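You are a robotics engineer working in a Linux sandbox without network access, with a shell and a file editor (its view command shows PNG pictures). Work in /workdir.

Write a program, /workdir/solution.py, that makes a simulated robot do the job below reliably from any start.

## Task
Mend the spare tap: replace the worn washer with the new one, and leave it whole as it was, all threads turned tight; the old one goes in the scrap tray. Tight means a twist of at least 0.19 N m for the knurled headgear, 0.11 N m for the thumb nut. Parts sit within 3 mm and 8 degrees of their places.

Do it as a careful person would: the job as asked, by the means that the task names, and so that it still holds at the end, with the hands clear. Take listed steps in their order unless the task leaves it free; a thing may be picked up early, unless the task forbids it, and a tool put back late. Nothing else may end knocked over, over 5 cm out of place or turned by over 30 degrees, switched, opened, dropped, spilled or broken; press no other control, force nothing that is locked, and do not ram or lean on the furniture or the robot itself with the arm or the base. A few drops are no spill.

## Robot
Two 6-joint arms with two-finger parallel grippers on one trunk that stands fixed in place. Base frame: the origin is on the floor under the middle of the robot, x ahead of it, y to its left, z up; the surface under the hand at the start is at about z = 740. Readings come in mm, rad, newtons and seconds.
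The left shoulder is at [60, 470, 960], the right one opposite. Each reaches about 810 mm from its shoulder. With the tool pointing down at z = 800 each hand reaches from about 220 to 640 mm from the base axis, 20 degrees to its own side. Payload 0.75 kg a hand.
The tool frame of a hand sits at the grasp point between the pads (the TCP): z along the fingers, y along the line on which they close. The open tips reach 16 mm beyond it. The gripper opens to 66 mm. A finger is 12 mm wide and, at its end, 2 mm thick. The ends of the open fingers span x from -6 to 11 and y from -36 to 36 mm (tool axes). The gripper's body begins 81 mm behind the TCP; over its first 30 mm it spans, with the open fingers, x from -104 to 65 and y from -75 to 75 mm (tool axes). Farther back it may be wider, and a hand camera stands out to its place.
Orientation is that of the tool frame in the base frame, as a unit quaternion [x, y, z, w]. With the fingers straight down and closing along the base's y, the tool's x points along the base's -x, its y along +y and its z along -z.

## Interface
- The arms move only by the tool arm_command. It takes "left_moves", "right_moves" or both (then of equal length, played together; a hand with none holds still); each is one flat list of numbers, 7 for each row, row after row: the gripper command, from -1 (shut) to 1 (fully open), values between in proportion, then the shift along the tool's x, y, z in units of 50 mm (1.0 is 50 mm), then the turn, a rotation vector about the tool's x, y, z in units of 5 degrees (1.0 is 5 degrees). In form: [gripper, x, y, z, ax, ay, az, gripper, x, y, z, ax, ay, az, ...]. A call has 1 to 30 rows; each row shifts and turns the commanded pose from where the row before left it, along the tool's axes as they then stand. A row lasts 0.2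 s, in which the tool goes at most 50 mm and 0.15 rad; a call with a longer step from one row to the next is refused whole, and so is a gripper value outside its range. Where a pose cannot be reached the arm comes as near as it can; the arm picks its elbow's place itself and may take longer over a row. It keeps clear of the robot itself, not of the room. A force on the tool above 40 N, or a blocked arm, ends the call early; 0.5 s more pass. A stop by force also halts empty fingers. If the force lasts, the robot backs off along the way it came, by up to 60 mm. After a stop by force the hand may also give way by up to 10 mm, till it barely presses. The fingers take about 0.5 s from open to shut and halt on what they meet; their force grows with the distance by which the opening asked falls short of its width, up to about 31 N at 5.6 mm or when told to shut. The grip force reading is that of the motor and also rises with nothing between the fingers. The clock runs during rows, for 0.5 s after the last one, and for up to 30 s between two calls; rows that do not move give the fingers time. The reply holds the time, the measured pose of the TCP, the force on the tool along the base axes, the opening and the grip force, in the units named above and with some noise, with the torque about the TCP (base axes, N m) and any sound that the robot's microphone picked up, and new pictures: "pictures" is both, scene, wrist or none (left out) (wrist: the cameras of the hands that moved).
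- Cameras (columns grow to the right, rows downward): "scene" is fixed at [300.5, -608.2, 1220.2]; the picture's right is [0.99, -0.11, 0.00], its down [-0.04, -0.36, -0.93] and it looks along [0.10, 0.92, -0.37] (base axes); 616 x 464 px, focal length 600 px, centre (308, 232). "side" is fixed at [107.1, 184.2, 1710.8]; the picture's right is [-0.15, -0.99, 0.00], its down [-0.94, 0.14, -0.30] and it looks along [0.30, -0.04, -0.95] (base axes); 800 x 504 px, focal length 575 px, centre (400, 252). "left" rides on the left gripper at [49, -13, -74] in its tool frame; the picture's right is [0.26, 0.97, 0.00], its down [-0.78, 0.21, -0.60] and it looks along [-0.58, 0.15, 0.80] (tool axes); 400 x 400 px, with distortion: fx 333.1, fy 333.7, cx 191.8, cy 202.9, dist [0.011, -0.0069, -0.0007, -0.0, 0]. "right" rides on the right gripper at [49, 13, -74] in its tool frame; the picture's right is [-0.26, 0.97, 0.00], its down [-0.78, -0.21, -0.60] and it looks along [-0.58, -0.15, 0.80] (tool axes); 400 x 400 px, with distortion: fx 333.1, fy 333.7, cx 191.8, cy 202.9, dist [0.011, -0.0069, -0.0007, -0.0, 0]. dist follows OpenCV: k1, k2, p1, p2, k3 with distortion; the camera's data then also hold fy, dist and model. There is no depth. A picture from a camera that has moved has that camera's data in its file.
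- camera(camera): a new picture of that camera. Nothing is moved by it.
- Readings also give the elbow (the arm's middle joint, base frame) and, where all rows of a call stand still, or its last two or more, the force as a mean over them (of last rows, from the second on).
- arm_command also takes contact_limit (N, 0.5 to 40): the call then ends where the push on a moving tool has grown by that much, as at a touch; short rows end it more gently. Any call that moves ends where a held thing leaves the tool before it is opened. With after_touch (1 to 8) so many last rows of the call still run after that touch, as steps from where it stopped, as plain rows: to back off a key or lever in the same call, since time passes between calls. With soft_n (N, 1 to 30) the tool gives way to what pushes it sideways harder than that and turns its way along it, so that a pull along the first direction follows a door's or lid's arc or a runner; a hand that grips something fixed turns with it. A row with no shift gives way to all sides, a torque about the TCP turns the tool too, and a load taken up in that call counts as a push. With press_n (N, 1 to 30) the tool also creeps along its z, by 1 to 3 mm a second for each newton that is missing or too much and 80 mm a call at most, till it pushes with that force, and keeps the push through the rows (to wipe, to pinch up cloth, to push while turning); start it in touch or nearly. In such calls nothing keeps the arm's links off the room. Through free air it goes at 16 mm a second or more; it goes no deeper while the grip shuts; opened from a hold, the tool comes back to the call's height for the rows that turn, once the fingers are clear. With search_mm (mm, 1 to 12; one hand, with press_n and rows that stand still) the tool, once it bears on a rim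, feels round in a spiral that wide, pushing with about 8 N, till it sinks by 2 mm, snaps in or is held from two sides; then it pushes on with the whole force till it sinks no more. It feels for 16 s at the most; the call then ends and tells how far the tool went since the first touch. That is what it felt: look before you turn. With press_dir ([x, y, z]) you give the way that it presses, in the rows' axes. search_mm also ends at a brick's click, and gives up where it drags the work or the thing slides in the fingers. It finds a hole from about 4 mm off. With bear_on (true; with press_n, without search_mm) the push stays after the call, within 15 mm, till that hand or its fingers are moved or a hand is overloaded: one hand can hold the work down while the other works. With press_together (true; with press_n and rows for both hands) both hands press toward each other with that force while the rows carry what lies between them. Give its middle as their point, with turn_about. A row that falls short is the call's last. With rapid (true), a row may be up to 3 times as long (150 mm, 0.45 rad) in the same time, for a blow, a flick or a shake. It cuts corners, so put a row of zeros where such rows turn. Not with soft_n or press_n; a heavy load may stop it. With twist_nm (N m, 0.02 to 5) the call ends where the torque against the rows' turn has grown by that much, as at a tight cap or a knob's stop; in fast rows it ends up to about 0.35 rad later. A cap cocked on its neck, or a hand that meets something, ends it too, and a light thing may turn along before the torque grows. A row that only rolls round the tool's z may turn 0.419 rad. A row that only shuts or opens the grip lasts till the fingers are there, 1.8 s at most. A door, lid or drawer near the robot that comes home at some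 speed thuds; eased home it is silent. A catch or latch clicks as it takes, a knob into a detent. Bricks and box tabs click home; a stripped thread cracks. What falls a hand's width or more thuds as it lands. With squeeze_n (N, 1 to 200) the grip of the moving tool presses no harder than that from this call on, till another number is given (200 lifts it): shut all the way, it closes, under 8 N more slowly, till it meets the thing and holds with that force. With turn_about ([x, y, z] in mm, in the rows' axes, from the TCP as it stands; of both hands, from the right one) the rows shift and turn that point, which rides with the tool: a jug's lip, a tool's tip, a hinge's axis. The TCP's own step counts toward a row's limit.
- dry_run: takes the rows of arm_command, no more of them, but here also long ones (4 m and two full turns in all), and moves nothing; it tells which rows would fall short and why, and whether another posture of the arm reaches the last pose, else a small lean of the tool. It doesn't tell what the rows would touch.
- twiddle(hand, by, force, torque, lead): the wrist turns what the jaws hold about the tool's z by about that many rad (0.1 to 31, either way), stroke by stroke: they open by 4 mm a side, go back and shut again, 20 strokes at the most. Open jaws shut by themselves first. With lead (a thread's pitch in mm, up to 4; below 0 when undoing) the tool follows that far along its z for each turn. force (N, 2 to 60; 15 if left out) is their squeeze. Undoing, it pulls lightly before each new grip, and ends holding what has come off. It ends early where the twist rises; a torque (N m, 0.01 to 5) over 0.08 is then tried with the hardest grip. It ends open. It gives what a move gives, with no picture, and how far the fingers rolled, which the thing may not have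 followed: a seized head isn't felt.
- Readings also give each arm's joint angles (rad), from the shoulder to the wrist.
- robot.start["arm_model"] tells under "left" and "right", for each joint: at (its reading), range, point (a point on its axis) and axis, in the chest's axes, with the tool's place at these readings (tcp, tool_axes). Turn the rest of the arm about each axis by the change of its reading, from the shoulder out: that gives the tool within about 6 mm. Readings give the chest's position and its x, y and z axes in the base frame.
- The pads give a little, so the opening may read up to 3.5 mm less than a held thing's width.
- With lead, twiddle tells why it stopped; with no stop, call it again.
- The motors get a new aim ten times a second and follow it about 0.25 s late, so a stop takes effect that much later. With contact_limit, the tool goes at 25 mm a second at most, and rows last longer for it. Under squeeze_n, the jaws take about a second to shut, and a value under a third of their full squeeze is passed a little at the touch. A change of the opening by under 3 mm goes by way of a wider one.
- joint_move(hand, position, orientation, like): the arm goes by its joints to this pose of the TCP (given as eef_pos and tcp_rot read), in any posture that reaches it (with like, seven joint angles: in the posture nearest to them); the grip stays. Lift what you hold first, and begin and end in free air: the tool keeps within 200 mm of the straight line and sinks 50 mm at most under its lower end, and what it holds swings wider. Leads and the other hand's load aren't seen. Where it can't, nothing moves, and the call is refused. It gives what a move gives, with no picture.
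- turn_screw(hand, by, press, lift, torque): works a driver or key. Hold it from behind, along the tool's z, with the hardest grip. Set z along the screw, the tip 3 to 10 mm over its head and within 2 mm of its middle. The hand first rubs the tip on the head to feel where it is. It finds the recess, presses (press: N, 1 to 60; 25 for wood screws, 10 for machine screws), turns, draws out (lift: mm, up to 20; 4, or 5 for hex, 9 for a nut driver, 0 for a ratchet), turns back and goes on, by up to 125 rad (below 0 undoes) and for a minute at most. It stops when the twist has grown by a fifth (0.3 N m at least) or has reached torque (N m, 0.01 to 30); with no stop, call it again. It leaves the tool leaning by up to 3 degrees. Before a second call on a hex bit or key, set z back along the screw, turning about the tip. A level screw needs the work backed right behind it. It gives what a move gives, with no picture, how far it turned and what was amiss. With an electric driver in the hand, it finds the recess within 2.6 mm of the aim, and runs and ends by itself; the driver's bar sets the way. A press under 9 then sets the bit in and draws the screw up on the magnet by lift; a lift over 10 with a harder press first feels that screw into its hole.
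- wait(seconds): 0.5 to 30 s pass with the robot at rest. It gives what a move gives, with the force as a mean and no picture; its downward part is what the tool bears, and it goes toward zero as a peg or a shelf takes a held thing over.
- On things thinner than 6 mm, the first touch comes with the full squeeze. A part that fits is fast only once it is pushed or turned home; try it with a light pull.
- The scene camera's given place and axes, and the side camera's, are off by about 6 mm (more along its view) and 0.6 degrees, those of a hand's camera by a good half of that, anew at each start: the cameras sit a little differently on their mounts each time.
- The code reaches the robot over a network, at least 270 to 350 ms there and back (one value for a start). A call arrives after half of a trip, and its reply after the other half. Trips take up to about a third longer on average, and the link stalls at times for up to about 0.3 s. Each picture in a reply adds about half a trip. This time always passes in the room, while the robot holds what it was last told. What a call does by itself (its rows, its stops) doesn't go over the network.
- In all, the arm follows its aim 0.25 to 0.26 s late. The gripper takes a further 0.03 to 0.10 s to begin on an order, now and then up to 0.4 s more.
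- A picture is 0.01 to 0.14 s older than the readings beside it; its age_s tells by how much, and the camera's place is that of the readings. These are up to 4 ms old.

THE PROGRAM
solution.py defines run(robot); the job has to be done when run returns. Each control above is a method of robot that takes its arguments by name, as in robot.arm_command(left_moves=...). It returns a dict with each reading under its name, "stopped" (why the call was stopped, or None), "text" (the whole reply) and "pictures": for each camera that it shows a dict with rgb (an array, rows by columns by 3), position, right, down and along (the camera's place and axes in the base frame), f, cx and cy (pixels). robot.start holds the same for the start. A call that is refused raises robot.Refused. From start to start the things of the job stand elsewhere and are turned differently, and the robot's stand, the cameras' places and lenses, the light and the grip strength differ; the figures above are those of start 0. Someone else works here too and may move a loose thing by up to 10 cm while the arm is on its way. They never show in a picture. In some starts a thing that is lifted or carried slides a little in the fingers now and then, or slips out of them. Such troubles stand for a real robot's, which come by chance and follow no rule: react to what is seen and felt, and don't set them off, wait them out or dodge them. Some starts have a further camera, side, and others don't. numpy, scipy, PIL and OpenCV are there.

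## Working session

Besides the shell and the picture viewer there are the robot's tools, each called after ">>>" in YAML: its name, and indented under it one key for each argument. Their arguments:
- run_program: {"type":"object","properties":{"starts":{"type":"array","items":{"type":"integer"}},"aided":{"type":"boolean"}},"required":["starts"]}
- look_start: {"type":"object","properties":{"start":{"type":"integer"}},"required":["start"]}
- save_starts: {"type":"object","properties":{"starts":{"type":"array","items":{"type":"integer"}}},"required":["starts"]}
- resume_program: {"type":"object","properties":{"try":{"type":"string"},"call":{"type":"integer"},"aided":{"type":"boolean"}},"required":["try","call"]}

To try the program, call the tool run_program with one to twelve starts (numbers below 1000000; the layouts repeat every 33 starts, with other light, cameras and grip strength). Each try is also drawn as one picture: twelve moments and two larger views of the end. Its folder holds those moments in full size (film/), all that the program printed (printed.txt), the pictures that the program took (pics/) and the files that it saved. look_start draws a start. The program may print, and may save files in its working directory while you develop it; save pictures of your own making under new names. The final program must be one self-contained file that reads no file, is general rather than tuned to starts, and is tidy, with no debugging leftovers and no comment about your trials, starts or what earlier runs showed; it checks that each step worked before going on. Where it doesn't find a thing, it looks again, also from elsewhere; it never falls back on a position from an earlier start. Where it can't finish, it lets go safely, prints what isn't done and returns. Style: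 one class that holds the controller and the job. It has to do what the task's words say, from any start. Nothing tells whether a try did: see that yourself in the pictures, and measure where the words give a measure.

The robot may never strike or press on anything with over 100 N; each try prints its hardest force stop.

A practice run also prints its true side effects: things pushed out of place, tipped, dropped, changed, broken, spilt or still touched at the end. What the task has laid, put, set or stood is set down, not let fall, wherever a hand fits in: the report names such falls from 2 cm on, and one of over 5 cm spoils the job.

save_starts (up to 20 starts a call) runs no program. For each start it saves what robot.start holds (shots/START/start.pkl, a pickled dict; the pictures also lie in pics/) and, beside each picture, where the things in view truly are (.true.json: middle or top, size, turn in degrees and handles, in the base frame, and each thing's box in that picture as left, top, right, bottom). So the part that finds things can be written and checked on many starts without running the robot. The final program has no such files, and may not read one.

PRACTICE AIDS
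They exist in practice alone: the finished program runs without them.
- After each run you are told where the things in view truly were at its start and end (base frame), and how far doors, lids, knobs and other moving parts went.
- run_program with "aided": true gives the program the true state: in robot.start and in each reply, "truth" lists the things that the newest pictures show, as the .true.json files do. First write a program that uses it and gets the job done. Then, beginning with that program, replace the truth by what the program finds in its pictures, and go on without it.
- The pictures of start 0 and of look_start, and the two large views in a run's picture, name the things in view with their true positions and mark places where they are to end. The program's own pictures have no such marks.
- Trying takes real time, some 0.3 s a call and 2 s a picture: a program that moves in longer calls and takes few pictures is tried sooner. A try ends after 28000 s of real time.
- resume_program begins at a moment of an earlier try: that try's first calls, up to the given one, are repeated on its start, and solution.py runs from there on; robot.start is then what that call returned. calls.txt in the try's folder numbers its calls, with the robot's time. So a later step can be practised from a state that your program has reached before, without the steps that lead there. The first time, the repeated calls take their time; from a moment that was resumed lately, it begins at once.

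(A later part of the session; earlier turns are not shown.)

```bash
cd /workdir && cat dev/see.py
```

```text
from geo import *


def lathe(*profile):
    """Points of a convex turned body, given as (radius, height) pairs."""
    angles = np.arange(48) * np.pi / 24
    return np.vstack([np.c_[r * np.cos(angles), r * np.sin(angles), np.full(48, z)] for r, z in profile])


def block(xs, ys, zs, rounding=None):
    corners = np.array(np.meshgrid(xs, ys, zs), float).reshape(3, -1).T
    return corners if rounding is None else (corners[:, None] + rounding[::3]).reshape(-1, 3)


def ball(radius):
    return lathe(*[(radius * np.cos(a), radius * np.sin(a)) for a in np.linspace(-1.4, 1.4, 7)])


def cross(base):
    arm = block((10, 26.3), (-1.9, 1.9), (base + 4.1, base + 7.9), ball(3.7))
    arms = [("red", arm @ turn(UP * k * np.pi / 2)) for k in range(4)]
    return [("red", lathe((11.5, base), (11.5, base + 12.4)))] + arms


def washer(colour, foot):
    return [(colour, lathe((12.6, 6), (12.6, 8))), (foot, lathe((12.5, 0), (12.5, 6))),
            (colour, lathe((5.6, 8), (5.6, 38), (4.6, 39)))]


# A shape is a list of convex pieces, each with its colour (None: any), standing on z = 0.
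SHAPES = {
    "nut": [("brass", lathe((11.4, 0), (11.4, 14), (7, 16))), ("blue", lathe((6.05, 16.5)))],
    "handle": cross(0) + [(None, block((-4.9, 4.9), (-4.9, 4.9), (12.5,)))],
    "bell": [("pale", lathe((17, 36.3), (13, 39), (7, 40))), ("dull", lathe((7, 40.1))),
             (None, lathe((24, 0), (24, 24), (21, 33), (17, 36.3)))],
    "headgear": [("brass", lathe((19.2, 8), (19.2, 22))), ("brass", lathe((13, 0), (13, 8))),
                 ("brass", lathe((12, 22), (12, 35), (9, 38))), ("brass", lathe((6, 38), (6, 54))),
                 ("brass", block((-4, 4), (-4, 4), (54, 66))), ("brass", lathe((2.9, 66), (2.9, 75), (2, 76)))],
    "worn washer": washer("green", None),
    "new washer": washer("brass", None),
    "tray": [("dark", block((-32, 32), (-49.5, 49.5), (0, 26), lathe((10, 0))))],
    "body": [("blue", block((-30, 95), (-45, 45), (0, 5))), ("blue", block((18, 42), (-67, 67), (0, 3))),
             (None, lathe((20, 5), (25, 72), (25, 78))), (None, lathe((27, 5), (18, 66)) + [62, 0, 0]),
             (None, block((0, 62), (-18, 18), (25, 70))), ("brass", block((-55, -25), (-4, 4), (50, 58))),
             (None, block((-75, -20), (-11, 11), (25, 60)))],
}
SHAPES["spindle"] = SHAPES["headgear"][:2:-1]
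SHAPES["tap"] = SHAPES["body"] + cross(124) + [(None, lathe((24, 78), (24, 112))), (None, lathe((12, 137), (12, 153)))]
SQUARE_TURNS = np.radians(np.arange(0, 90, 1.5))
WOOD = np.array([143, 119, 93], np.float32)  # pictures are balanced so that the bench has this colour
NOTHING = SimpleNamespace(pose=np.eye(4), score=0.0)


def height_of(name):
    return max(points[:, 2].max() for _, points in SHAPES[name])


def radius_of(name):
    return max(np.hypot(points[:, 0], points[:, 1]).max() for _, points in SHAPES[name])


def rests(name):
    """The ways in which a thing may stand: a list of poses, turned about the vertical, for each level."""
    yaws = np.radians(np.arange(0, {"handle": 90, "tray": 180, "tap": 360}.get(name, 1), 15))
    levels = [BENCH] + [BENCH + height_of("nut")] * (name == "handle")
    return [[upright(UP * level, yaw) for yaw in yaws] for level in levels]


def ramp(values, low, high):
    return np.clip((values - low) / (high - low), 0, 1)


def wood_colour(views):
    """The bench's colour: that of the warm part of pictures whose rest is mostly grey."""
    pixels = np.vstack([view.raw.reshape(-1, 3) for view in views])
    warmth = np.log((pixels[:, 0] + 6) / (pixels[:, 2] + 6))
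    return np.median(pixels[warmth > np.percentile(warmth, [20, 90]).mean()], axis=0)


def balanced(raw, wood):
    """A picture freed of the camera's brightness and colour cast."""
    ratios = np.log((raw + 6) / (wood + 6))
    wooden = (np.ptp(ratios, axis=-1) < 0.15) & (abs(ratios[..., 1]) < 0.6)
    return raw * (WOOD / (np.median(raw[wooden], axis=0) if wooden.sum() > 500 else wood))


def colour_maps(view):
    """How much each pixel looks like each material."""
    r, light, b = np.log((view.smooth + 6) / (WOOD + 6)).transpose(2, 0, 1)
    warm, yellow = r - light, light - b
    red, blue = ramp(warm, 0.3, 0.6), ramp(-yellow, 0.26, 0.42)
    grey = ramp(-yellow - warm, 0.12, 0.24) * (1 - blue)
    pale = grey * ramp(light, -0.6, -0.3)
    glare = ramp(np.maximum(view.raw, view.smooth)[..., 1], 215, 240) * ramp(light, 0.3, 0.45)
    glare *= np.maximum(ramp(yellow, -0.14, -0.08), ramp(cv2.blur(pale, (61, 61)), 0.25, 0.15))
    return {"red": red, "blue": blue, "green": ramp(-warm, 0.24, 0.4) * ramp(yellow, -0.25, -0.15),
            "brass": np.maximum(ramp(yellow, 0.06, 0.26) * (1 - red) * ramp(warm, -0.3, -0.2), glare),
            "pale": pale, "dull": 1 - pale, "dark": grey * ramp(-light, -0.1, 0.1),
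            "wood": ramp(-abs(yellow) - abs(warm), -0.2, -0.14) * ramp(light, -0.8, -0.6)}


def make_view(picture):
    return SimpleNamespace(
        raw=cv2.GaussianBlur(np.asarray(picture["rgb"], np.float32), (0, 0), 0.7),
        given=frame(picture["position"], square([picture[k] for k in ("right", "down", "along")])),
        focal=np.array([picture["f"], picture.get("fy", picture["f"])]),
        centre=np.array([picture["cx"], picture["cy"]]), dist=np.array(picture.get("dist", np.zeros(5)), float))


def finger_depths(view, camera, width):
    """For each pixel, the depth at which a finger blocks the sight; camera is in the tool's frame."""
    pixels = np.indices(view.smooth.shape[:2])[::-1].transpose(1, 2, 0)
    rays = np.dstack([(pixels - view.centre) / view.focal, np.ones(pixels.shape[:2])]) @ camera[:3, :3].T
    depths = np.full(pixels.shape[:2], np.inf)
    for side in (-1, 1):
        faces = np.array([[0, -side, -0.09], [0, side, 0.42], [-1, 0, 0.34], [1, 0, 0.24], [0, 0, 1]])
        limits = np.array([-1.2 - width / 2, 9.2 + width / 2, 7.5, 12.8, 16])
        slopes = rays @ faces.T
        crossings = (limits - faces @ camera[:3, 3]) / np.where(slopes == 0, 1e-9, slopes)
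        near, far = np.where(slopes < 0, crossings, 0).max(-1), np.where(slopes < 0, np.inf, crossings).min(-1)
        depths = np.minimum(depths, np.where(near < far, near, np.inf))
    return depths


def project(view, points, camera=None):
    camera = view.pose if camera is None else camera
    local = (np.asarray(points, float) - camera[:3, 3]) @ camera[:3, :3]
    depth = np.maximum(local[..., 2], 1.0)
    x, y = np.clip(local[..., 0] / depth, -2, 2), np.clip(local[..., 1] / depth, -2, 2)
    k1, k2, p1, p2, k3 = view.dist
    r = x * x + y * y
    gain = 1 + r * (k1 + r * (k2 + r * k3))
    bent = [x * gain + 2 * p1 * x * y + p2 * (r + 2 * x * x), y * gain + p1 * (r + 2 * y * y) + 2 * p2 * x * y]
    return np.stack(bent, -1) * view.focal + view.centre


def on_level(view, pixel, height):
    flat = cv2.undistortPoints(((np.asarray(pixel, float) - view.centre) / view.focal).reshape(1, 1, 2), np.eye(3), view.dist)
    ray = view.pose[:3, :3] @ np.r_[flat.ravel(), 1]
    return view.pose[:3, 3] + ray * (height - view.pose[2, 3]) / min(ray[2], -0.05)


def depth_of(points, camera):
    return (points - camera[:3, 3]) @ camera[:3, 2]


def sample(image, pixels, order=1):
    return ndimage.map_coordinates(image, [pixels[..., 1], pixels[..., 0]], order=order, mode="nearest")


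def inside(view, pixels):
    return ((pixels > 3) & (pixels < np.array(view.smooth.shape[1::-1]) - 4)).all(-1)


def unblocked(view, camera, points, tangents):
    shown = sample(view.blocked, project(view, points, camera), 0) > depth_of(points, camera)
    return points[shown], tangents[shown]


def find_edges(view, camera, points, tangents, reach, signal, inner, outer, channels=None):
    """Looks across an outline (inside on the tangent's left) for a drop in signal from an inner to an outer area.
    The edge is then put where the channels (or else the signal) change fastest."""
    pixels = project(view, points, camera)
    along = project(view, points + 0.1 * tangents, camera) - pixels
    normals = along[:, ::-1] * [-1, 1] / (np.linalg.norm(along, axis=1, keepdims=True) + 1e-9)
    steps = np.arange(-reach - 3, reach + 3.01, 0.5)
    track = pixels[:, None] + normals[:, None] * steps[:, None]
    values = sample(signal, track)
    drop = np.roll(values, 2, 1) - np.roll(values, -2, 1)
    valid = (np.roll(sample(inner, track), 5, 1) > 0.5) & (np.roll(sample(outer, track), -5, 1) > 0.5)
    valid &= inside(view, track) & (drop >= np.roll(drop, 1, 1)) & (drop >= np.roll(drop, -1, 1))
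    valid[:, :6] = valid[:, -6:] = False
    best = np.where(valid, drop * (1 - 0.4 * abs(steps) / reach), 0).argmax(1)
    rows = np.arange(len(best))
    found = valid[rows, best] & (drop[rows, best] > 0.04)
    change = sum(np.gradient(sample(channel, track), axis=1) ** 2 for channel in channels or [signal])
    best = (change * (abs(np.arange(len(steps)) - best[:, None]) <= 3)).argmax(1).clip(1, len(steps) - 2)
    before, peak, after = (change[rows, best + i] for i in (-1, 0, 1))
    shift = steps[best] + 0.25 * np.clip((before - after) / (before - 2 * peak + after - 1e-9), -1, 1)
    return np.c_[points, pixels + normals * shift[:, None], normals][found & (peak >= before) & (peak >= after)]


def misfit(view, camera, edges):
    return ((project(view, edges[:, :3], camera) - edges[:, 3:5]) * edges[:, 5:]).sum(1)


def line(start, end, count, trim=0.08):
    start, end = np.array(start, float), np.array(end, float)
    points = start + (end - start) * np.linspace(trim, 1 - trim, count)[:, None]
    return points, np.tile((end - start) / np.linalg.norm(end - start), (count, 1))


def ring(centre, radius):
    spokes = lathe((1, 0))[::3]
    return np.array(centre) + radius * spokes, np.cross(UP, spokes)


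def outline(pieces):
    return [np.vstack(column) for column in zip(*pieces)]


def plate_edges(view, camera, reach):
    """Edges of the blue base plate, its lugs, its screws and the nut's blue dot; camera is in the tap's frame."""
    sides = []
    for x0, x1, y0, y1, top, skip in ((-30, 95, -44.9, 44.9, 5, None), (18, 42, 45, 67, 3.1, 0), (18, 42, -67, -45, 3.1, 2)):
        corners = np.array([[x0, y0], [x1, y0], [x1, y1], [x0, y1], [x0, y0]], float)
        for i in set(range(4)) - {skip}:
            a, b = corners[i:i + 2]
            height = 1.9 if (camera[:2, 3] - a) @ [b[1] - a[1], a[0] - b[0]] > 0 else top
            sides.append(line([*a, height], [*b, height], int(np.linalg.norm(b - a) / 3.3)))
    red, blueness = view.smooth[..., 0] / 255, (view.smooth[..., 2] - view.smooth[..., 0]) / 255
    blue, wood = view.maps["blue"], view.maps["wood"]
    sides, screws, dot = (unblocked(view, camera, *outline(pieces)) for pieces in (
        sides, [ring((30, y, 6.4), 4.45) for y in (-57, 57)], [ring((0, 0, 153), 6)]))
    return np.vstack([find_edges(view, camera, *sides, reach, blueness, blue, wood),
                      find_edges(view, camera, *screws, reach, red, red + 0.15, blue),
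                      find_edges(view, camera, *dot, reach, blueness, blue, 1 - blue)])


def finger_edges(view, camera, reach):
    pieces = []
    for side in (-1, 1):
        path = np.array([[12.5, 10.4, -4.7], [8.45, 2, 15.3], [8.45, 0, 15.3], [-1.5, 0, 15.3], [-8.3, 1.8, -4.7]])
        path[:, 1] = side * (path[:, 1] + view.width / 2)
        pieces += [line(*path[i:i + 2][::side], 10, 0.15) for i in (0, 2, 3)]
    light = view.smooth.max(-1) / 255
    return find_edges(view, camera, *outline(pieces), reach, -light, 0.775 - light, light + 0.165)


def draw(view, camera, shape):
    """Which piece of a shape shows at each pixel (-1: none), and the corners of each piece's outline."""
    labels, hulls = np.full(view.smooth.shape[:2], -1, np.int16), {}
    offsets = [points.mean(0) - camera[:3, 3] for _, points in shape]
    for index in np.argsort([-abs(offset[2]) - 0.01 * np.linalg.norm(offset) for offset in offsets]):
        points = shape[index][1]
        pixels = project(view, points, camera)
        hull = cv2.convexHull(pixels.astype(np.float32), clockwise=True, returnPoints=False).ravel()
        cv2.fillConvexPoly(labels, np.rint(pixels[hull] * 16).astype(np.int32), int(index), shift=4)
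        hulls[index] = points[hull]
    return labels, hulls


def shape_edges(view, camera, reach, shape):
    """The edges found where a shape's pieces border on another colour."""
    labels, hulls = draw(view, camera, shape)
    names = np.array([name or "any" for name, _ in shape] + ["around"])
    spacing = 2.5 * depth_of(np.zeros(3), camera) / view.focal[0]
    edges = [np.zeros((0, 7))]
    for index, hull in hulls.items():
        name = names[index]
        if name == "any":
            continue
        loop = np.vstack([hull, hull[:1]])
        way = np.r_[0, np.linalg.norm(np.diff(loop, axis=0), axis=1).cumsum()]
        marks = np.arange(0, way[-1], spacing)
        points, ahead = (np.transpose([np.interp(marks + on, way, column, period=way[-1]) for column in loop.T]) for on in (0, 0.2))
        pixels = project(view, points, camera)
        along = project(view, ahead, camera) - pixels
        across = 2 * along[:, ::-1] * [-1, 1] / (np.linalg.norm(along, axis=1, keepdims=True) + 1e-9)
        beyond = names[sample(labels, pixels + across, 0)]
        shown = (sample(labels, pixels - across, 0) == index) & (beyond != name) & (beyond != "any")
        shown &= (beyond == "around") | (index > 0)
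        colour = view.maps[name]
        edges.append(find_edges(view, camera, *unblocked(view, camera, points[shown], (ahead - points)[shown] * 5), reach,
                                colour, colour, 1 - colour, cv2.split(view.smooth)))
    return np.vstack(edges)


def stencil(view, camera, shape):
    """The areas (colour, mask) that a shape would show, and the band around it."""
    labels = draw(view, camera, shape)[0]
    names = np.array([name or "any" for name, _ in shape] + ["around"])
    areas = [(name, (names == name)[labels]) for name in sorted(set(names) - {"any", "around"})]
    away = cv2.distanceTransform((labels < 0).astype(np.uint8), cv2.DIST_L2, 3)
    return areas, (away > 1) & (away < 2.5 + 3 * view.focal[0] / max(depth_of(np.zeros(3), camera), 50))


def likeness(view, camera, shape):
    """From 0 to 1: how well the picture agrees with a shape; camera is in the shape's frame."""
    areas, band = stencil(view, camera, shape)
    middle = shape[0][1].mean(0)
    clear = view.blocked > depth_of(middle, camera) + 10
    if not inside(view, project(view, middle, camera)) or not (band & clear).any():
        return 0.0
    shares = [view.maps[name][area & clear].sum() / max((area & clear).sum(), 0.5 * area.sum(), 1) for name, area in areas]
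    framed = inside(view, project(view, np.vstack([points for _, points in shape]), camera)).mean()
    return float(np.prod(shares) ** (1 / len(shares)) * (1 - view.maps[shape[0][0]][band & clear].mean()) * framed ** 0.5)


def fit_pose(view, guess, doubt, measure, reaches, camera_of=lambda pose: pose, noise=0.33):
    """Moves a pose, by about doubt at most, until a known outline lies on the edges in a picture."""
    x = np.zeros(6)
    for reach in reaches:
        edges = measure(view, camera_of(nudged(guess, x * doubt)), reach)
        if len(edges) < 12:
            return None

        def residuals(x):
            return np.r_[misfit(view, camera_of(nudged(guess, x * doubt)), edges) * 2 / reach / noise, x]
        x = least_squares(residuals, x, loss="soft_l1", max_nfev=20).x
    pose = nudged(guess, x * doubt)
    errors = misfit(view, camera_of(pose), edges)
    good = abs(errors) < 2.5 * noise
    return SimpleNamespace(pose=pose, edges=edges[good], errors=errors[good], count=good.sum(), share=good.mean())


def weighed(view, fit, scatter):
    """A fitted camera pose, freed of its first guess, and a matrix that turns a departure from it into deviations."""
    steps = np.r_[0.01, 0.01, 0.01, 1e-4, 1e-4, 1e-4]
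    slopes = np.array([misfit(view, nudged(fit.pose, step), fit.edges) - fit.errors for step in np.diag(steps)]).T / steps / 0.3
    information = slopes.T @ slopes + np.diag(1e-4 / scatter ** 2)
    weight = np.linalg.inv(np.linalg.inv(information) + np.diag(scatter ** 2))
    return nudged(fit.pose, -np.linalg.solve(information, slopes.T @ fit.errors / 0.3)), np.linalg.cholesky((weight + weight.T) / 2).T


def fit_shape(view, shape, guess, doubt, camera, reaches):
    """The fitted pose of a shape, given in the same frame as the camera, with its likeness."""
    def camera_of(pose):
        return np.linalg.inv(pose) @ camera
    fit = fit_pose(view, guess, doubt, partial(shape_edges, shape=shape), reaches, camera_of, 0.8)
    pose = fit.pose if fit else guess
    return SimpleNamespace(pose=pose, score=likeness(view, camera_of(pose), shape) if fit else 0.0, fit=fit)


def slide(view, shape, pose):
    """Shifts a shape along the bench to where its colours match best nearby."""
    areas, band = stencil(view, np.linalg.inv(pose) @ view.pose, shape)
    left, top, width, height = cv2.boundingRect(band.astype(np.uint8))
    if not width:
        return 0.0, pose
    margin = min(width, height) // 3 + 4
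    layers = [(name, area / max(area.sum(), 1) / len(areas)) for name, area in areas] + [(shape[0][0], band / -band.sum())]
    response = 0
    for name, weights in layers:
        colour = np.pad(np.where(np.isinf(view.blocked), view.maps[name], 0.3), margin, constant_values=0.3)
        response = response + cv2.matchTemplate(
            colour[top:top + height + 2 * margin, left:left + width + 2 * margin].astype(np.float32),
            weights[top:top + height, left:left + width].astype(np.float32), cv2.TM_CCORR)
    _, score, _, corner = cv2.minMaxLoc(response)
    middle = carry(pose, shape[0][1].mean(0))
    return score, frame(on_level(view, project(view, middle) + corner - margin, middle[2]) - middle) @ pose


def locate(view, shape, rests):
    """The likely poses, best first, of a shape that rests in one of the given ways."""
    name, points = shape[0]
    middle = carry(rests[0], points.mean(0))
    size = 0.25 * np.ptp(points, axis=0).max() * view.focal[0] / (view.pose[2, 3] - middle[2])
    heat = cv2.GaussianBlur(view.maps[name] * np.isinf(view.blocked).astype(np.float32), (0, 0), size)
    peaks = np.argwhere((heat == ndimage.maximum_filter(heat, int(3 * size) + 1)) & (heat > 0.2))
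    found = []
    for pixel in sorted(peaks, key=lambda peak: -heat[tuple(peak)])[:10]:
        spot = on_level(view, pixel[::-1], middle[2])
        starts = [frame((spot - carry(rest, points.mean(0))) * [1, 1, 0]) @ rest for rest in rests]
        score, pose = max((slide(view, shape, start) for start in starts), key=lambda result: result[0])
        if score > 0.25:
            doubt = np.r_[5, 5, 1e-3, 1e-5, 1e-5, 0.15 if len(rests) > 1 else 1e-5]
            found.append(fit_shape(view, shape, slide(view, shape, pose)[1], doubt, view.pose, (6, 3, 2)))
    return sorted(found, key=lambda sighting: -sighting.score)


def screen(view, shape, pose):
    """Counts what lies behind a known thing, and the thing itself, as hidden."""
    covered = cv2.dilate((draw(view, np.linalg.inv(pose) @ view.pose, shape)[0] >= 0).astype(np.uint8), np.ones((7, 7)))
    view.blocked = np.where(covered, 0, view.blocked)


def square_scores(view, foot):
    """How well the edges of the spindle's square show at each of SQUARE_TURNS, for a headgear standing at foot."""
    camera = frame(-foot) @ view.pose
    scores, light = [], np.log(view.smooth.sum(-1) + 30)
    for angle in SQUARE_TURNS:
        corners = np.array([[4, 4, 0], [-4, 4, 0], [-4, -4, 0], [4, -4, 0]]) @ turn(-UP * angle)
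        facing = [(camera[:3, 3] - (a + b) / 2) @ (a + b) > 0 for a, b in zip(corners, np.roll(corners, -1, 0))]
        pieces = []
        for i, (a, b) in enumerate(zip(corners, np.roll(corners, -1, 0))):
            pieces += [line(a + UP * z, b + UP * z, 10, 0.1) for z in (54, 65.7) if facing[i]]
            pieces += [line(a + UP * 54, a + UP * 66, 10, 0.1)] * int(facing[i] or facing[i - 1])
        points, tangents = outline(pieces)
        pixels = project(view, points, camera)
        along = project(view, points + 0.1 * tangents, camera) - pixels
        normals = along[:, ::-1] * [-1, 1] / np.linalg.norm(along, axis=1, keepdims=True)
        track = sample(light, pixels[:, None] + normals[:, None] * np.arange(-3, 3.1, 0.5)[:, None])
        steps = np.clip(track[:, 3:] - track[:, :-3], -0.25, 0.25).reshape(len(pieces), 10, -1)
        lengths = np.linalg.norm(along, axis=1).reshape(-1, 10).mean(1)
        scores.append(np.average(abs(steps.mean(1)).max(1), weights=lengths))
    return np.array(scores)
```

```bash
cd /workdir && sed -n 1,430p dev/job.py
```

```text
from see import *


def hand_points(opening):
    """Points on the underside of the open fingers, the gripper's body and its camera, in the tool's frame."""
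    fingers = [block((-2 - 0.34 * back, 9 + 0.24 * back), np.outer((-1, 1), (opening / 2, opening / 2 + 3 + 0.42 * back)).ravel(),
                     (FINGERTIP - back,)) for back in range(0, 91, 10)]
    body = block(np.linspace(-104, 65, 12), np.linspace(-75, 75, 11), (-81,))
    return np.vstack(fingers + [body, block((40, 60, 80), (-35, -13, 10), (-68,))])


class TapMender:
    def __init__(self, robot):
        self.robot = robot
        self.arms = {side: self.read_arm(side, model) for side, model in robot.start["arm_model"].items()}
        self.arm = self.arms["left"]
        self.take_in(robot.start)
        for arm in self.arms.values():
            arm.aim = arm.joints.copy()
        self.tap_guess, self.camera_mount, self.wood = np.eye(4), np.eye(4), WOOD
        self.tap_sights, self.finger_sights, self.survey = [], [], []
        self.mounted = ["worn washer", "headgear", "bell", "handle", "nut"]
        self.places, self.cluttered = {}, []
        self.held, self.in_hand, self.held_width = None, None, 0.0
        self.handle_yaw = 0.0
        self.cells = block(np.arange(100, 800, 5.0), np.arange(-400, 550, 5.0), (BENCH,)).reshape(190, 140, 3)

    # ---- kinematics

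    def read_arm(self, side, model):
        chest = frame(self.robot.start["chest position"], square(self.robot.start["chest axes"]))
        axes = np.array(model["axis"])[MOVING] @ chest[:3, :3].T
        return SimpleNamespace(
            side=side, at=np.array(model["at"])[MOVING], limits=np.array(model["range"])[MOVING],
            points=carry(chest, np.array(model["point"])[MOVING]), axes=axes / np.linalg.norm(axes, axis=1, keepdims=True),
            tool=chest @ frame(model["tcp"], square(model["tool_axes"])), grip=1.0, stick=STICK.copy(), errors=np.zeros(15))

    def forward(self, joints, arm=None):
        """The tool's pose and Jacobian at these joint angles."""
        arm = arm or self.arm
        pose, axes, points = np.eye(4), [], []
        for axis, point, angle in zip(arm.axes, arm.points, joints - arm.at):
            axes.append(pose[:3, :3] @ axis)
            points.append(carry(pose, point))
            spin = turn(axis * angle)
            pose = pose @ frame(point - spin @ point, spin)
        pose = pose @ arm.tool
        return pose, np.vstack([np.cross(axes, pose[:3, 3] - points).T, np.transpose(axes)])

    def inverse(self, pose, seed, arm=None):
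        joints = np.array(seed, float)
        for _ in range(50):
            reached, jacobian = self.forward(joints, arm)
            step = np.linalg.lstsq(jacobian, gap(pose, reached), rcond=None)[0]
            joints += step * min(1, 0.3 / (abs(step).max() + 1e-12))
            if abs(step).max() < 1e-6:
                joints[5] = wrap(joints[5])
                return joints
        return None

    def true_tool(self, joints, errors):
        """errors: five joint offsets, the bench's height, the camera's mount (six), the tap's x, y and yaw."""
        return raised(self.forward(joints + np.r_[0, errors[:5]])[0], errors[5])

    def tool(self):
        return self.true_tool(self.arm.joints, self.arm.errors)

    def tap(self, errors=None):
        errors = self.arm.errors if errors is None else errors
        return nudged(self.tap_guess, np.r_[errors[12:14], 0, 0, 0, errors[14]])

    def on_axis(self, height):
        return self.tap()[:3, 3] + UP * height

    def bearing(self, point):
        return np.arctan2(*(point - self.arm.points[1])[1::-1])

    def joints_for(self, pose):
        """The joint readings that put the tool at a pose, or None if it is out of reach."""
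        arm = self.arm
        offsets, bearing = np.r_[0, arm.errors[:5]], self.bearing(pose[:3, 3])
        seed = np.r_[-bearing, 0.5, 1.3, 0, 1.3, wrap(yaw_of(pose) - bearing)]
        joints = self.inverse(raised(pose, -arm.errors[5]), seed)
        if joints is None or (joints - offsets < arm.limits[:, 0] + 0.03).any() or (joints - offsets > arm.limits[:, 1] - 0.03).any():
            return None
        return joints - offsets

    # ---- motion

    def call(self, name, **arguments):
        try:
            reply = getattr(self.robot, name)(**arguments)
        except self.robot.Refused as refusal:
            self.arm.aim = self.arm.joints + SAG
            raise Setback(f"the robot refused an order ({refusal})") from None
        if "left_eef_pos" in reply:
            self.take_in(reply)
        return reply

    def take_in(self, reply):
        self.now = reply
        for side, arm in self.arms.items():
            pose = frame(reply[side + "_eef_pos"], Rotation.from_quat(reply[side + "_tcp_rot"]).as_matrix())
            read = np.array(reply[side + "_joint angles"])[MOVING]
            solved = self.inverse(pose, read, arm)
            arm.joints = read if solved is None or abs(solved - read).max() > 0.02 else solved
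            arm.width, arm.torque = reply[side + "_width"], reply[side + "_torque"][2]

    def rows_to(self, aim, speed=240):
        """Rows that lead the commanded pose along a straight line to that of these joint angles."""
        start = self.arm.aim
        first, last = self.forward(start)[0], self.forward(aim)[0]
        way = last[:3, 3] - first[:3, 3]
        count = int(np.ceil(max(np.linalg.norm(way) / (speed * 0.2), abs(aim - start).sum() / 0.14, 1e-6)))
        rows, here = [], first
        for share in np.arange(1, count + 1) / count:
            there = frame(first[:3, 3] + way * share, self.forward(start + (aim - start) * share)[0][:3, :3])
            step = np.linalg.inv(here) @ there
            rows.append(np.r_[self.arm.grip, step[:3, 3] / 50, np.degrees(turn_of(step[:3, :3])) / 5])
            here = there
        self.arm.aim = aim
        return rows

    def still(self, count):
        return [np.r_[self.arm.grip, np.zeros(6)]] * count

    def play(self, rows, **options):
        """Runs rows; False if they were cut short."""
        arm = self.arm
        for first in range(0, len(rows), 30):
            reply = self.call("arm_command", **{arm.side + "_moves": np.ravel(rows[first:first + 30]).tolist()}, **options)
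            cut = bool(reply["stopped"]) or any("out of reach" in key for key in reply)
            if cut:
                arm.aim = arm.joints + SAG
            if self.held and arm.width < self.held_width - 4:
                name, self.held, self.held_width = self.held, self.held if arm.width > 3 else None, arm.width
                raise Setback(f"the {name} slipped in the fingers")
            if cut:
                return False
        return True

    def drive(self, joints, speed=240, free=True):
        """Pushes each joint through its friction to its goal and then takes the push off, so that it stays there.
        In free air, what is left of the way tells where the motors really aim, and how much friction they have."""
        arm = self.arm
        change = joints - arm.joints
        way = np.clip(change / 0.001, -1, 1)
        push = way * arm.stick * np.where(abs(change) > 0.02, SLIDE / STICK, 1)
        rows = self.rows_to(arm.joints + SAG + push) + self.rows_to(joints + SAG + push, speed)
        if not self.play(rows + self.still(2) + self.rows_to(joints + SAG)):
            raise Setback("the arm was stopped on its way")
        if free:
            left, band = joints - arm.joints, STICK + 0.01
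            arm.aim = arm.aim - 0.3 * left.clip(-0.01, 0.01) - 0.8 * (left - left.clip(-band, band))
            arm.stick = np.clip(arm.stick + 0.1 * left.clip(-0.01, 0.01) * way, 0.6 * STICK, 1.5 * STICK)

    def move(self, pose, speed=240, free=True):
        joints = self.joints_for(pose)
        if joints is None:
            raise Setback("a place is out of reach")
        self.drive(joints, speed, free)

    def miss(self, pose):
        """How far the foot of what is held (or else the fingertips) is from where a tool pose wants it."""
        point = frame(self.in_hand[:3, 3] if self.held else UP * 10)
        return gap(pose @ point, self.tool() @ point)

    def trim(self, pose, free=True):
        """Makes a small move with the shoulder and the wrist alone, at the price of a slight lean."""
        miss, tool = self.miss(pose), self.tool()
        lever = tool[:3, :3] @ (self.in_hand[:3, 3] if self.held else UP * 10)
        jacobian = self.forward(self.arm.joints + np.r_[0, self.arm.errors[:5]])[1]
        jacobian[:3] += np.cross(jacobian[3:].T, lever).T
        change = np.zeros(6)
        change[FINE] = np.linalg.solve(jacobian[[0, 1, 2, 5]][:, FINE], miss[[0, 1, 2, 5]] * [1, 1, abs(miss[2]) > 0.8, 1])
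        self.drive(self.arm.joints + change, 30, free)

    def settle(self, pose, across=0.6, along=1.5, tries=5):
        for _ in range(tries):
            miss = self.miss(pose)
            if np.linalg.norm(miss[:3]) > 8.5 or np.hypot(*miss[3:5]) > 0.022:
                self.move(pose, 100)
            elif np.hypot(*miss[:2]) > across or abs(miss[2]) > along or abs(miss[5]) > 0.025:
                self.trim(pose)
            else:
                return

    def sink(self, pose):
        """Goes down towards a pose in short steps, until something holds the hand up; returns the height that is left."""
        for height in np.arange(0, -self.miss(pose)[2], 3.5)[::-1]:
            step = raised(pose, height)
            for lag in (1.5, 2.5, 2.5, 2.5):
                if self.miss(step)[2] < -lag:
                    self.trim(step, free=False)
            if self.miss(step)[2] < -2.5:
                break
        return -self.miss(pose)[2]

    def clear_height(self):
        """The height of the TCP at which the fingers and their load pass over the tap and the loose parts."""
        top = max([85] + [PARTS[name].seat + height_of(name) for name in self.mounted])
        return top + (22 if self.held else 12) + max(FINGERTIP, self.in_hand[2, 3] if self.held else 0)

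    def travel(self, pose):
        """Goes up, across and down to a pose."""
        here, height = self.tool(), max(self.clear_height(), pose[2, 3] - BENCH)
        if apart(here[:3, 3], pose[:3, 3]) > 12 or abs(gap(pose, here)[3:]).max() > 0.2:
            if here[2, 3] < BENCH + self.clear_height() - 4:
                self.move(at_height(here, self.clear_height()))
            if pose[2, 3] < BENCH + height - 1:
                self.move(at_height(pose, height))
        self.move(pose)

        self.arm.grip = float(np.clip(2 * opening / OPEN - 1, -1, 1))
        if opening:
            self.held = None
        self.play(self.still(2))

    def roll(self, angle, step=0.41, **options):
        """Rolls the tool about its own axis, anticlockwise from above; False if it was stopped."""
        count = int(abs(angle) / step) + 1
        self.arm.aim = self.arm.aim + np.r_[np.zeros(5), angle]
        return self.play([np.r_[self.arm.grip, np.zeros(5), -np.degrees(angle / count) / 5]] * count + self.still(1), **options)

    # ---- looking

    def look(self):
        arm = self.arm
        view = make_view(self.call("camera", camera=arm.side)["pictures"][arm.side])
        view.joints, view.width = arm.joints.copy(), arm.width
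        view.mount = np.linalg.inv(self.forward(view.joints)[0]) @ view.given
        return self.placed(view)

    def placed(self, view):
        """Sets a view's colours and camera pose by the newest calibration."""
        view.smooth = balanced(view.raw, self.wood)
        view.maps = colour_maps(view)
        view.camera = nudged(view.mount, self.arm.errors[6:12])
        view.pose = self.true_tool(view.joints, self.arm.errors) @ view.camera
        view.blocked = finger_depths(view, view.camera, view.width)
        return view

    def look_at_load(self):
        """Takes a picture, sees in it whether the held part has slid down in the fingers, and masks that part."""
        view, shape = self.look(), SHAPES[self.held]
        narrowed = self.held_width < PARTS[self.held].width - 4
        poses = [self.in_hand @ frame(-UP * slide) for slide in range(70 if narrowed else 24)]
        scores = [likeness(view, np.linalg.inv(pose) @ view.camera, shape) for pose in poses]
        if max(scores) > max(0.45 if narrowed else 0.6, scores[0] + 0.17):
            self.in_hand = poses[np.argmax(scores)]
        screen(view, shape, self.tool() @ self.in_hand)
        return view

    def grip_is_deep(self):
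        size = PARTS[self.held]
        return self.held_width > size.width - 4 and self.in_hand[2, 3] < size.hold + 9

    def sweep(self, reach, height, bearings):
        """Pictures of the bench from places given by their distance and bearing from the shoulder."""
        for bearing in bearings:
            out, slope = np.array([np.cos(bearing), np.sin(bearing), 0]), 0.21
            along, right = out * np.sin(slope) - UP * np.cos(slope), np.cross(UP, out)
            camera = frame(self.arm.points[1] + reach * out, np.c_[right, np.cross(along, right), along])
            pose = at_height(camera, height) @ np.linalg.inv(self.camera_mount)
            if self.joints_for(pose) is not None:
                self.travel(pose)
                self.survey.append(self.look_at_load() if self.held else self.look())
                yield self.survey[-1]

    def spot(self, view, name):
        """The best sighting of a loose thing on the bench in one picture."""
        screen(view, self.tap_shape(), self.tap())
        for other, pose in self.places.items():
            if other not in (name, "tray") and likeness(view, np.linalg.inv(pose) @ view.pose, SHAPES[other]) > 0.7:
                screen(view, SHAPES[other], pose)
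        sightings = [seen for poses in rests(name) for seen in locate(view, SHAPES[name], poses)]
        if name in self.places:
            doubt = np.r_[5, 5, 1e-3, 1e-5, 1e-5, 0.1 if name in ("tray", "handle") else 1e-5]
            sightings.append(fit_shape(view, SHAPES[name], self.places[name], doubt, view.pose, (10, 6, 3, 2)))
        return max(sightings + [NOTHING], key=lambda seen: seen.score)

    def search(self, name):
        """Looks over the whole bench for a loose thing."""
        best, bearings = NOTHING, self.bearing(self.tap()[:3, 3]) + np.array([0, 0.28, -0.28, -0.56, 0.56])
        self.places.pop(name, None)
        for reach, height in SWEEPS:
            for view in self.sweep(reach, height, bearings):
                best = max(best, self.spot(view, name), key=lambda sighting: sighting.score)
                if best.score > 0.75:
                    break
            if best.score > 0.6:
                self.places[name] = best.pose
                return
        raise Setback(f"the {name} is nowhere to be seen")

    def stayed(self, name, view):
        """Brings the place of a loose thing up to date from a picture; True if it is about where it was."""
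        seen = self.spot(view, name)
        change = gap(seen.pose, self.places[name])
        near = abs(change[:3]).max() < 10 and (name != "handle" or abs(wrap(change[5], np.pi / 2)) < 0.3)
        if seen.score < (0.45 if near else 0.6):
            self.search(name)
            return False
        self.places[name] = seen.pose
        return near

    def tap_shape(self):
        stack = [(None, points + UP * PARTS[name].seat) for name in self.mounted for _, points in SHAPES[name]]
        return SHAPES["body"] + stack

    def recentre(self, view):
        """Shifts the tap to where a picture from close by shows it."""
        camera, fingertips = np.linalg.inv(self.tap()) @ view.pose, np.linalg.inv(view.camera) @ frame(UP * 25)
        fit = fit_pose(view, camera, np.r_[3, 3, 3, 0.004, 0.004, 0.004], plate_edges, (8, 5, 3, 2))
        if fit and fit.count > 30 and fit.share > 0.9:
            error = gap(self.tap() @ fit.pose @ fingertips, view.pose @ fingertips)[:2]
            self.arm.errors[12:14] -= 0.5 * error.clip(-2, 2)

    # ---- getting one's bearings

    def calibrate(self):
        """Finds the errors of the joint readings and the camera's mount, and the tap's pose, from all sights so far."""
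        doubt = np.r_[np.radians([1, 1, 3.5, 3.5, 3.5]), 8, 4, 4, 4, np.radians([0.3] * 3), 60, 60, 0.3]

        def residuals(x):
            errors = x * doubt
            to_tap = np.linalg.inv(self.tap(errors))
            return np.concatenate(
                [x] + [weight @ gap(to_tap @ self.true_tool(view.joints, errors) @ nudged(view.mount, errors[6:12]), pose)
                       for view, pose, weight in self.tap_sights]
                + [weight @ gap(nudged(view.mount, errors[6:12]), pose) for view, pose, weight in self.finger_sights])
        result = least_squares(residuals, least_squares(residuals, self.arm.errors / doubt, max_nfev=10).x,
                               loss="soft_l1", f_scale=2, max_nfev=20)
        self.arm.errors = result.x * doubt
        return np.sqrt(np.mean(result.fun ** 2))

    def sight_tap(self, view, tap, doubt, reaches):
        """Fits the camera's pose to the base plate of a tap at about this pose."""
        fit = fit_pose(view, np.linalg.inv(tap) @ view.pose, doubt * np.r_[1, 1, 1, 0.004, 0.004, 0.004], plate_edges, reaches)
        if fit and fit.count > 40 and fit.share > 0.75:
            return (view, *weighed(view, fit, np.r_[0.3, 0.3, 0.3, np.radians([0.06] * 3)]))

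    def sight_fingers(self, view):
        reaches = (8, 3, 2) if self.finger_sights else (35, 20, 8, 3, 2)
        fit = fit_pose(view, view.camera, np.r_[4, 4, 4, np.radians([0.3] * 3)], finger_edges, reaches)
        if fit and fit.count > 30 and fit.share > 0.7:
            return (view, *weighed(view, fit, np.r_[0.3, 0.3, 0.3, np.radians([0.5] * 3)]))

    def find_tap(self):
        """Looks over the bench until the tap shows, and calibrates roughly on it."""
        for reach, height in SWEEPS:
            views = list(self.sweep(reach, height, np.radians([-20, -34, -48, -62, -76])))
            self.wood = wood_colour(self.survey)
            for view in map(self.placed, views):
                for seen in locate(view, SHAPES["tap"], rests("tap")[0])[:2]:
                    sight = self.sight_tap(view, seen.pose, 30, (14, 8, 5, 3, 2))
                    if sight and likeness(view, sight[1], SHAPES["tap"]) > 0.55:
                        self.tap_guess = upright(seen.pose[:3, 3], yaw_of(seen.pose))
                        self.tap_sights.append(sight)
            if self.tap_sights:
                return self.calibrate()
        raise Setback("the tap is nowhere to be seen")

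    def study_tap(self, yaw, back, height):
        """Takes one calibration picture of the tap's base plate and of the fingers."""
        self.travel(self.tap() @ downward(UP * height, np.radians(yaw)) @ frame([back, 0, 0]))
        view = self.look()
        reaches = (20, 10, 5, 3, 2) if len(self.tap_sights) < 5 else (10, 5, 3, 2)
        self.tap_sights += filter(None, [self.sight_tap(view, self.tap(), reaches[0] / 2, reaches)])
        self.finger_sights += filter(None, [self.sight_fingers(view)])
        self.calibrate()
        return view

    def get_bearings(self):
        self.arm = self.arms["right"]
        self.move(downward(self.arm.points[1] + [190, 70, 140], 0.3))
        self.arm = self.arms["left"]
        self.camera_mount = self.look().mount
        self.tap_sights, self.finger_sights, self.survey, self.arm.errors = [], [], [], np.zeros(15)
        self.find_tap()
        views = self.survey + [self.study_tap(*pose) for pose in (
            (-20, 40, 250), (0, 30, 215), (0, 90, 185), (0, 70, 260), (60, 20, 220), (-60, 70, 200), (-120, 20, 220),
            (-90, 110, 185), (-170, 10, 200), (-45, 0, 195))]
        self.tap_sights = list(filter(None, [self.sight_tap(self.placed(view), self.tap(), 3, (5, 3, 2)) for view in views]))
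        if len(self.tap_sights) < 8 or not self.finger_sights or self.calibrate() > 2:
            raise Setback("the pictures of the tap do not agree")
        for name in ("tray", "new washer"):
            best = max((self.spot(self.placed(view), name) for view in self.survey), key=lambda sighting: sighting.score)
            if best.score > 0.7:
                self.places[name] = best.pose
            else:
                self.search(name)

    # ---- room on the bench

    def heights(self, without):
        """A map of how high things may stand on the bench: 0 where bare wood was seen."""
        wood, paper = np.zeros((2,) + self.cells.shape[:2], bool)
        for view in self.survey:
            pixels = project(view, self.cells)
            seen = inside(view, pixels)
            wood |= seen & (sample(view.maps["wood"], pixels) > 0.5) & np.isinf(sample(view.blocked, pixels, 0))
            paper |= seen & (sample(view.maps["pale"] * (1 - view.maps["dark"]), pixels) > 0.5)
        sheet = ndimage.binary_opening(ndimage.binary_closing(paper & ~wood, iterations=2), iterations=5)
        heights = np.where(wood, 0, 50) + sheet * np.minimum(14 * ndimage.distance_transform_edt(sheet), 250)
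        heights[self.cells[..., 0] < 210] = 100
        for place in self.cluttered:
            heights = np.maximum(heights, 50 * (apart(self.cells, place) < 35))
        things = [(self.tap_shape(), self.tap())] + [(SHAPES[name], pose) for name, pose in self.places.items() if name != without]
        if without in self.places:
            heights[apart(self.cells, self.places[without][:3, 3]) < radius_of(without) + 12] = 0
        for shape, pose in things:
            for _, points in shape:
                points = carry(pose, points)
                hull = cv2.convexHull(np.rint((points[:, :2] - self.cells[0, 0, :2]) / 5).astype(np.int32))
                heights = np.maximum(heights, cv2.fillConvexPoly(np.zeros(wood.shape), hull, points[:, 2].max() - BENCH))
        return heights

    def roomiest(self, choices, heights, opening):
        """Of some (cost, tool pose) choices, the cheapest that is well within reach and touches nothing."""
        points, heights = hand_points(opening), ndimage.maximum_filter(heights, 3)
        ranked = []
        for cost, pose in choices:
            hand = carry(pose, points)
            below = sample(heights, (hand[:, :2] - self.cells[0, 0, :2]) / 5, 0)
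            depth = np.where(below > 0, below + 8 + BENCH - hand[:, 2], 0).clip(0)
            ranked.append((cost + 2 * depth.max() + 0.1 * depth.sum(), pose))
        for spare in (30, 5):
            for cost, pose in sorted(ranked, key=lambda choice: choice[0]):
```

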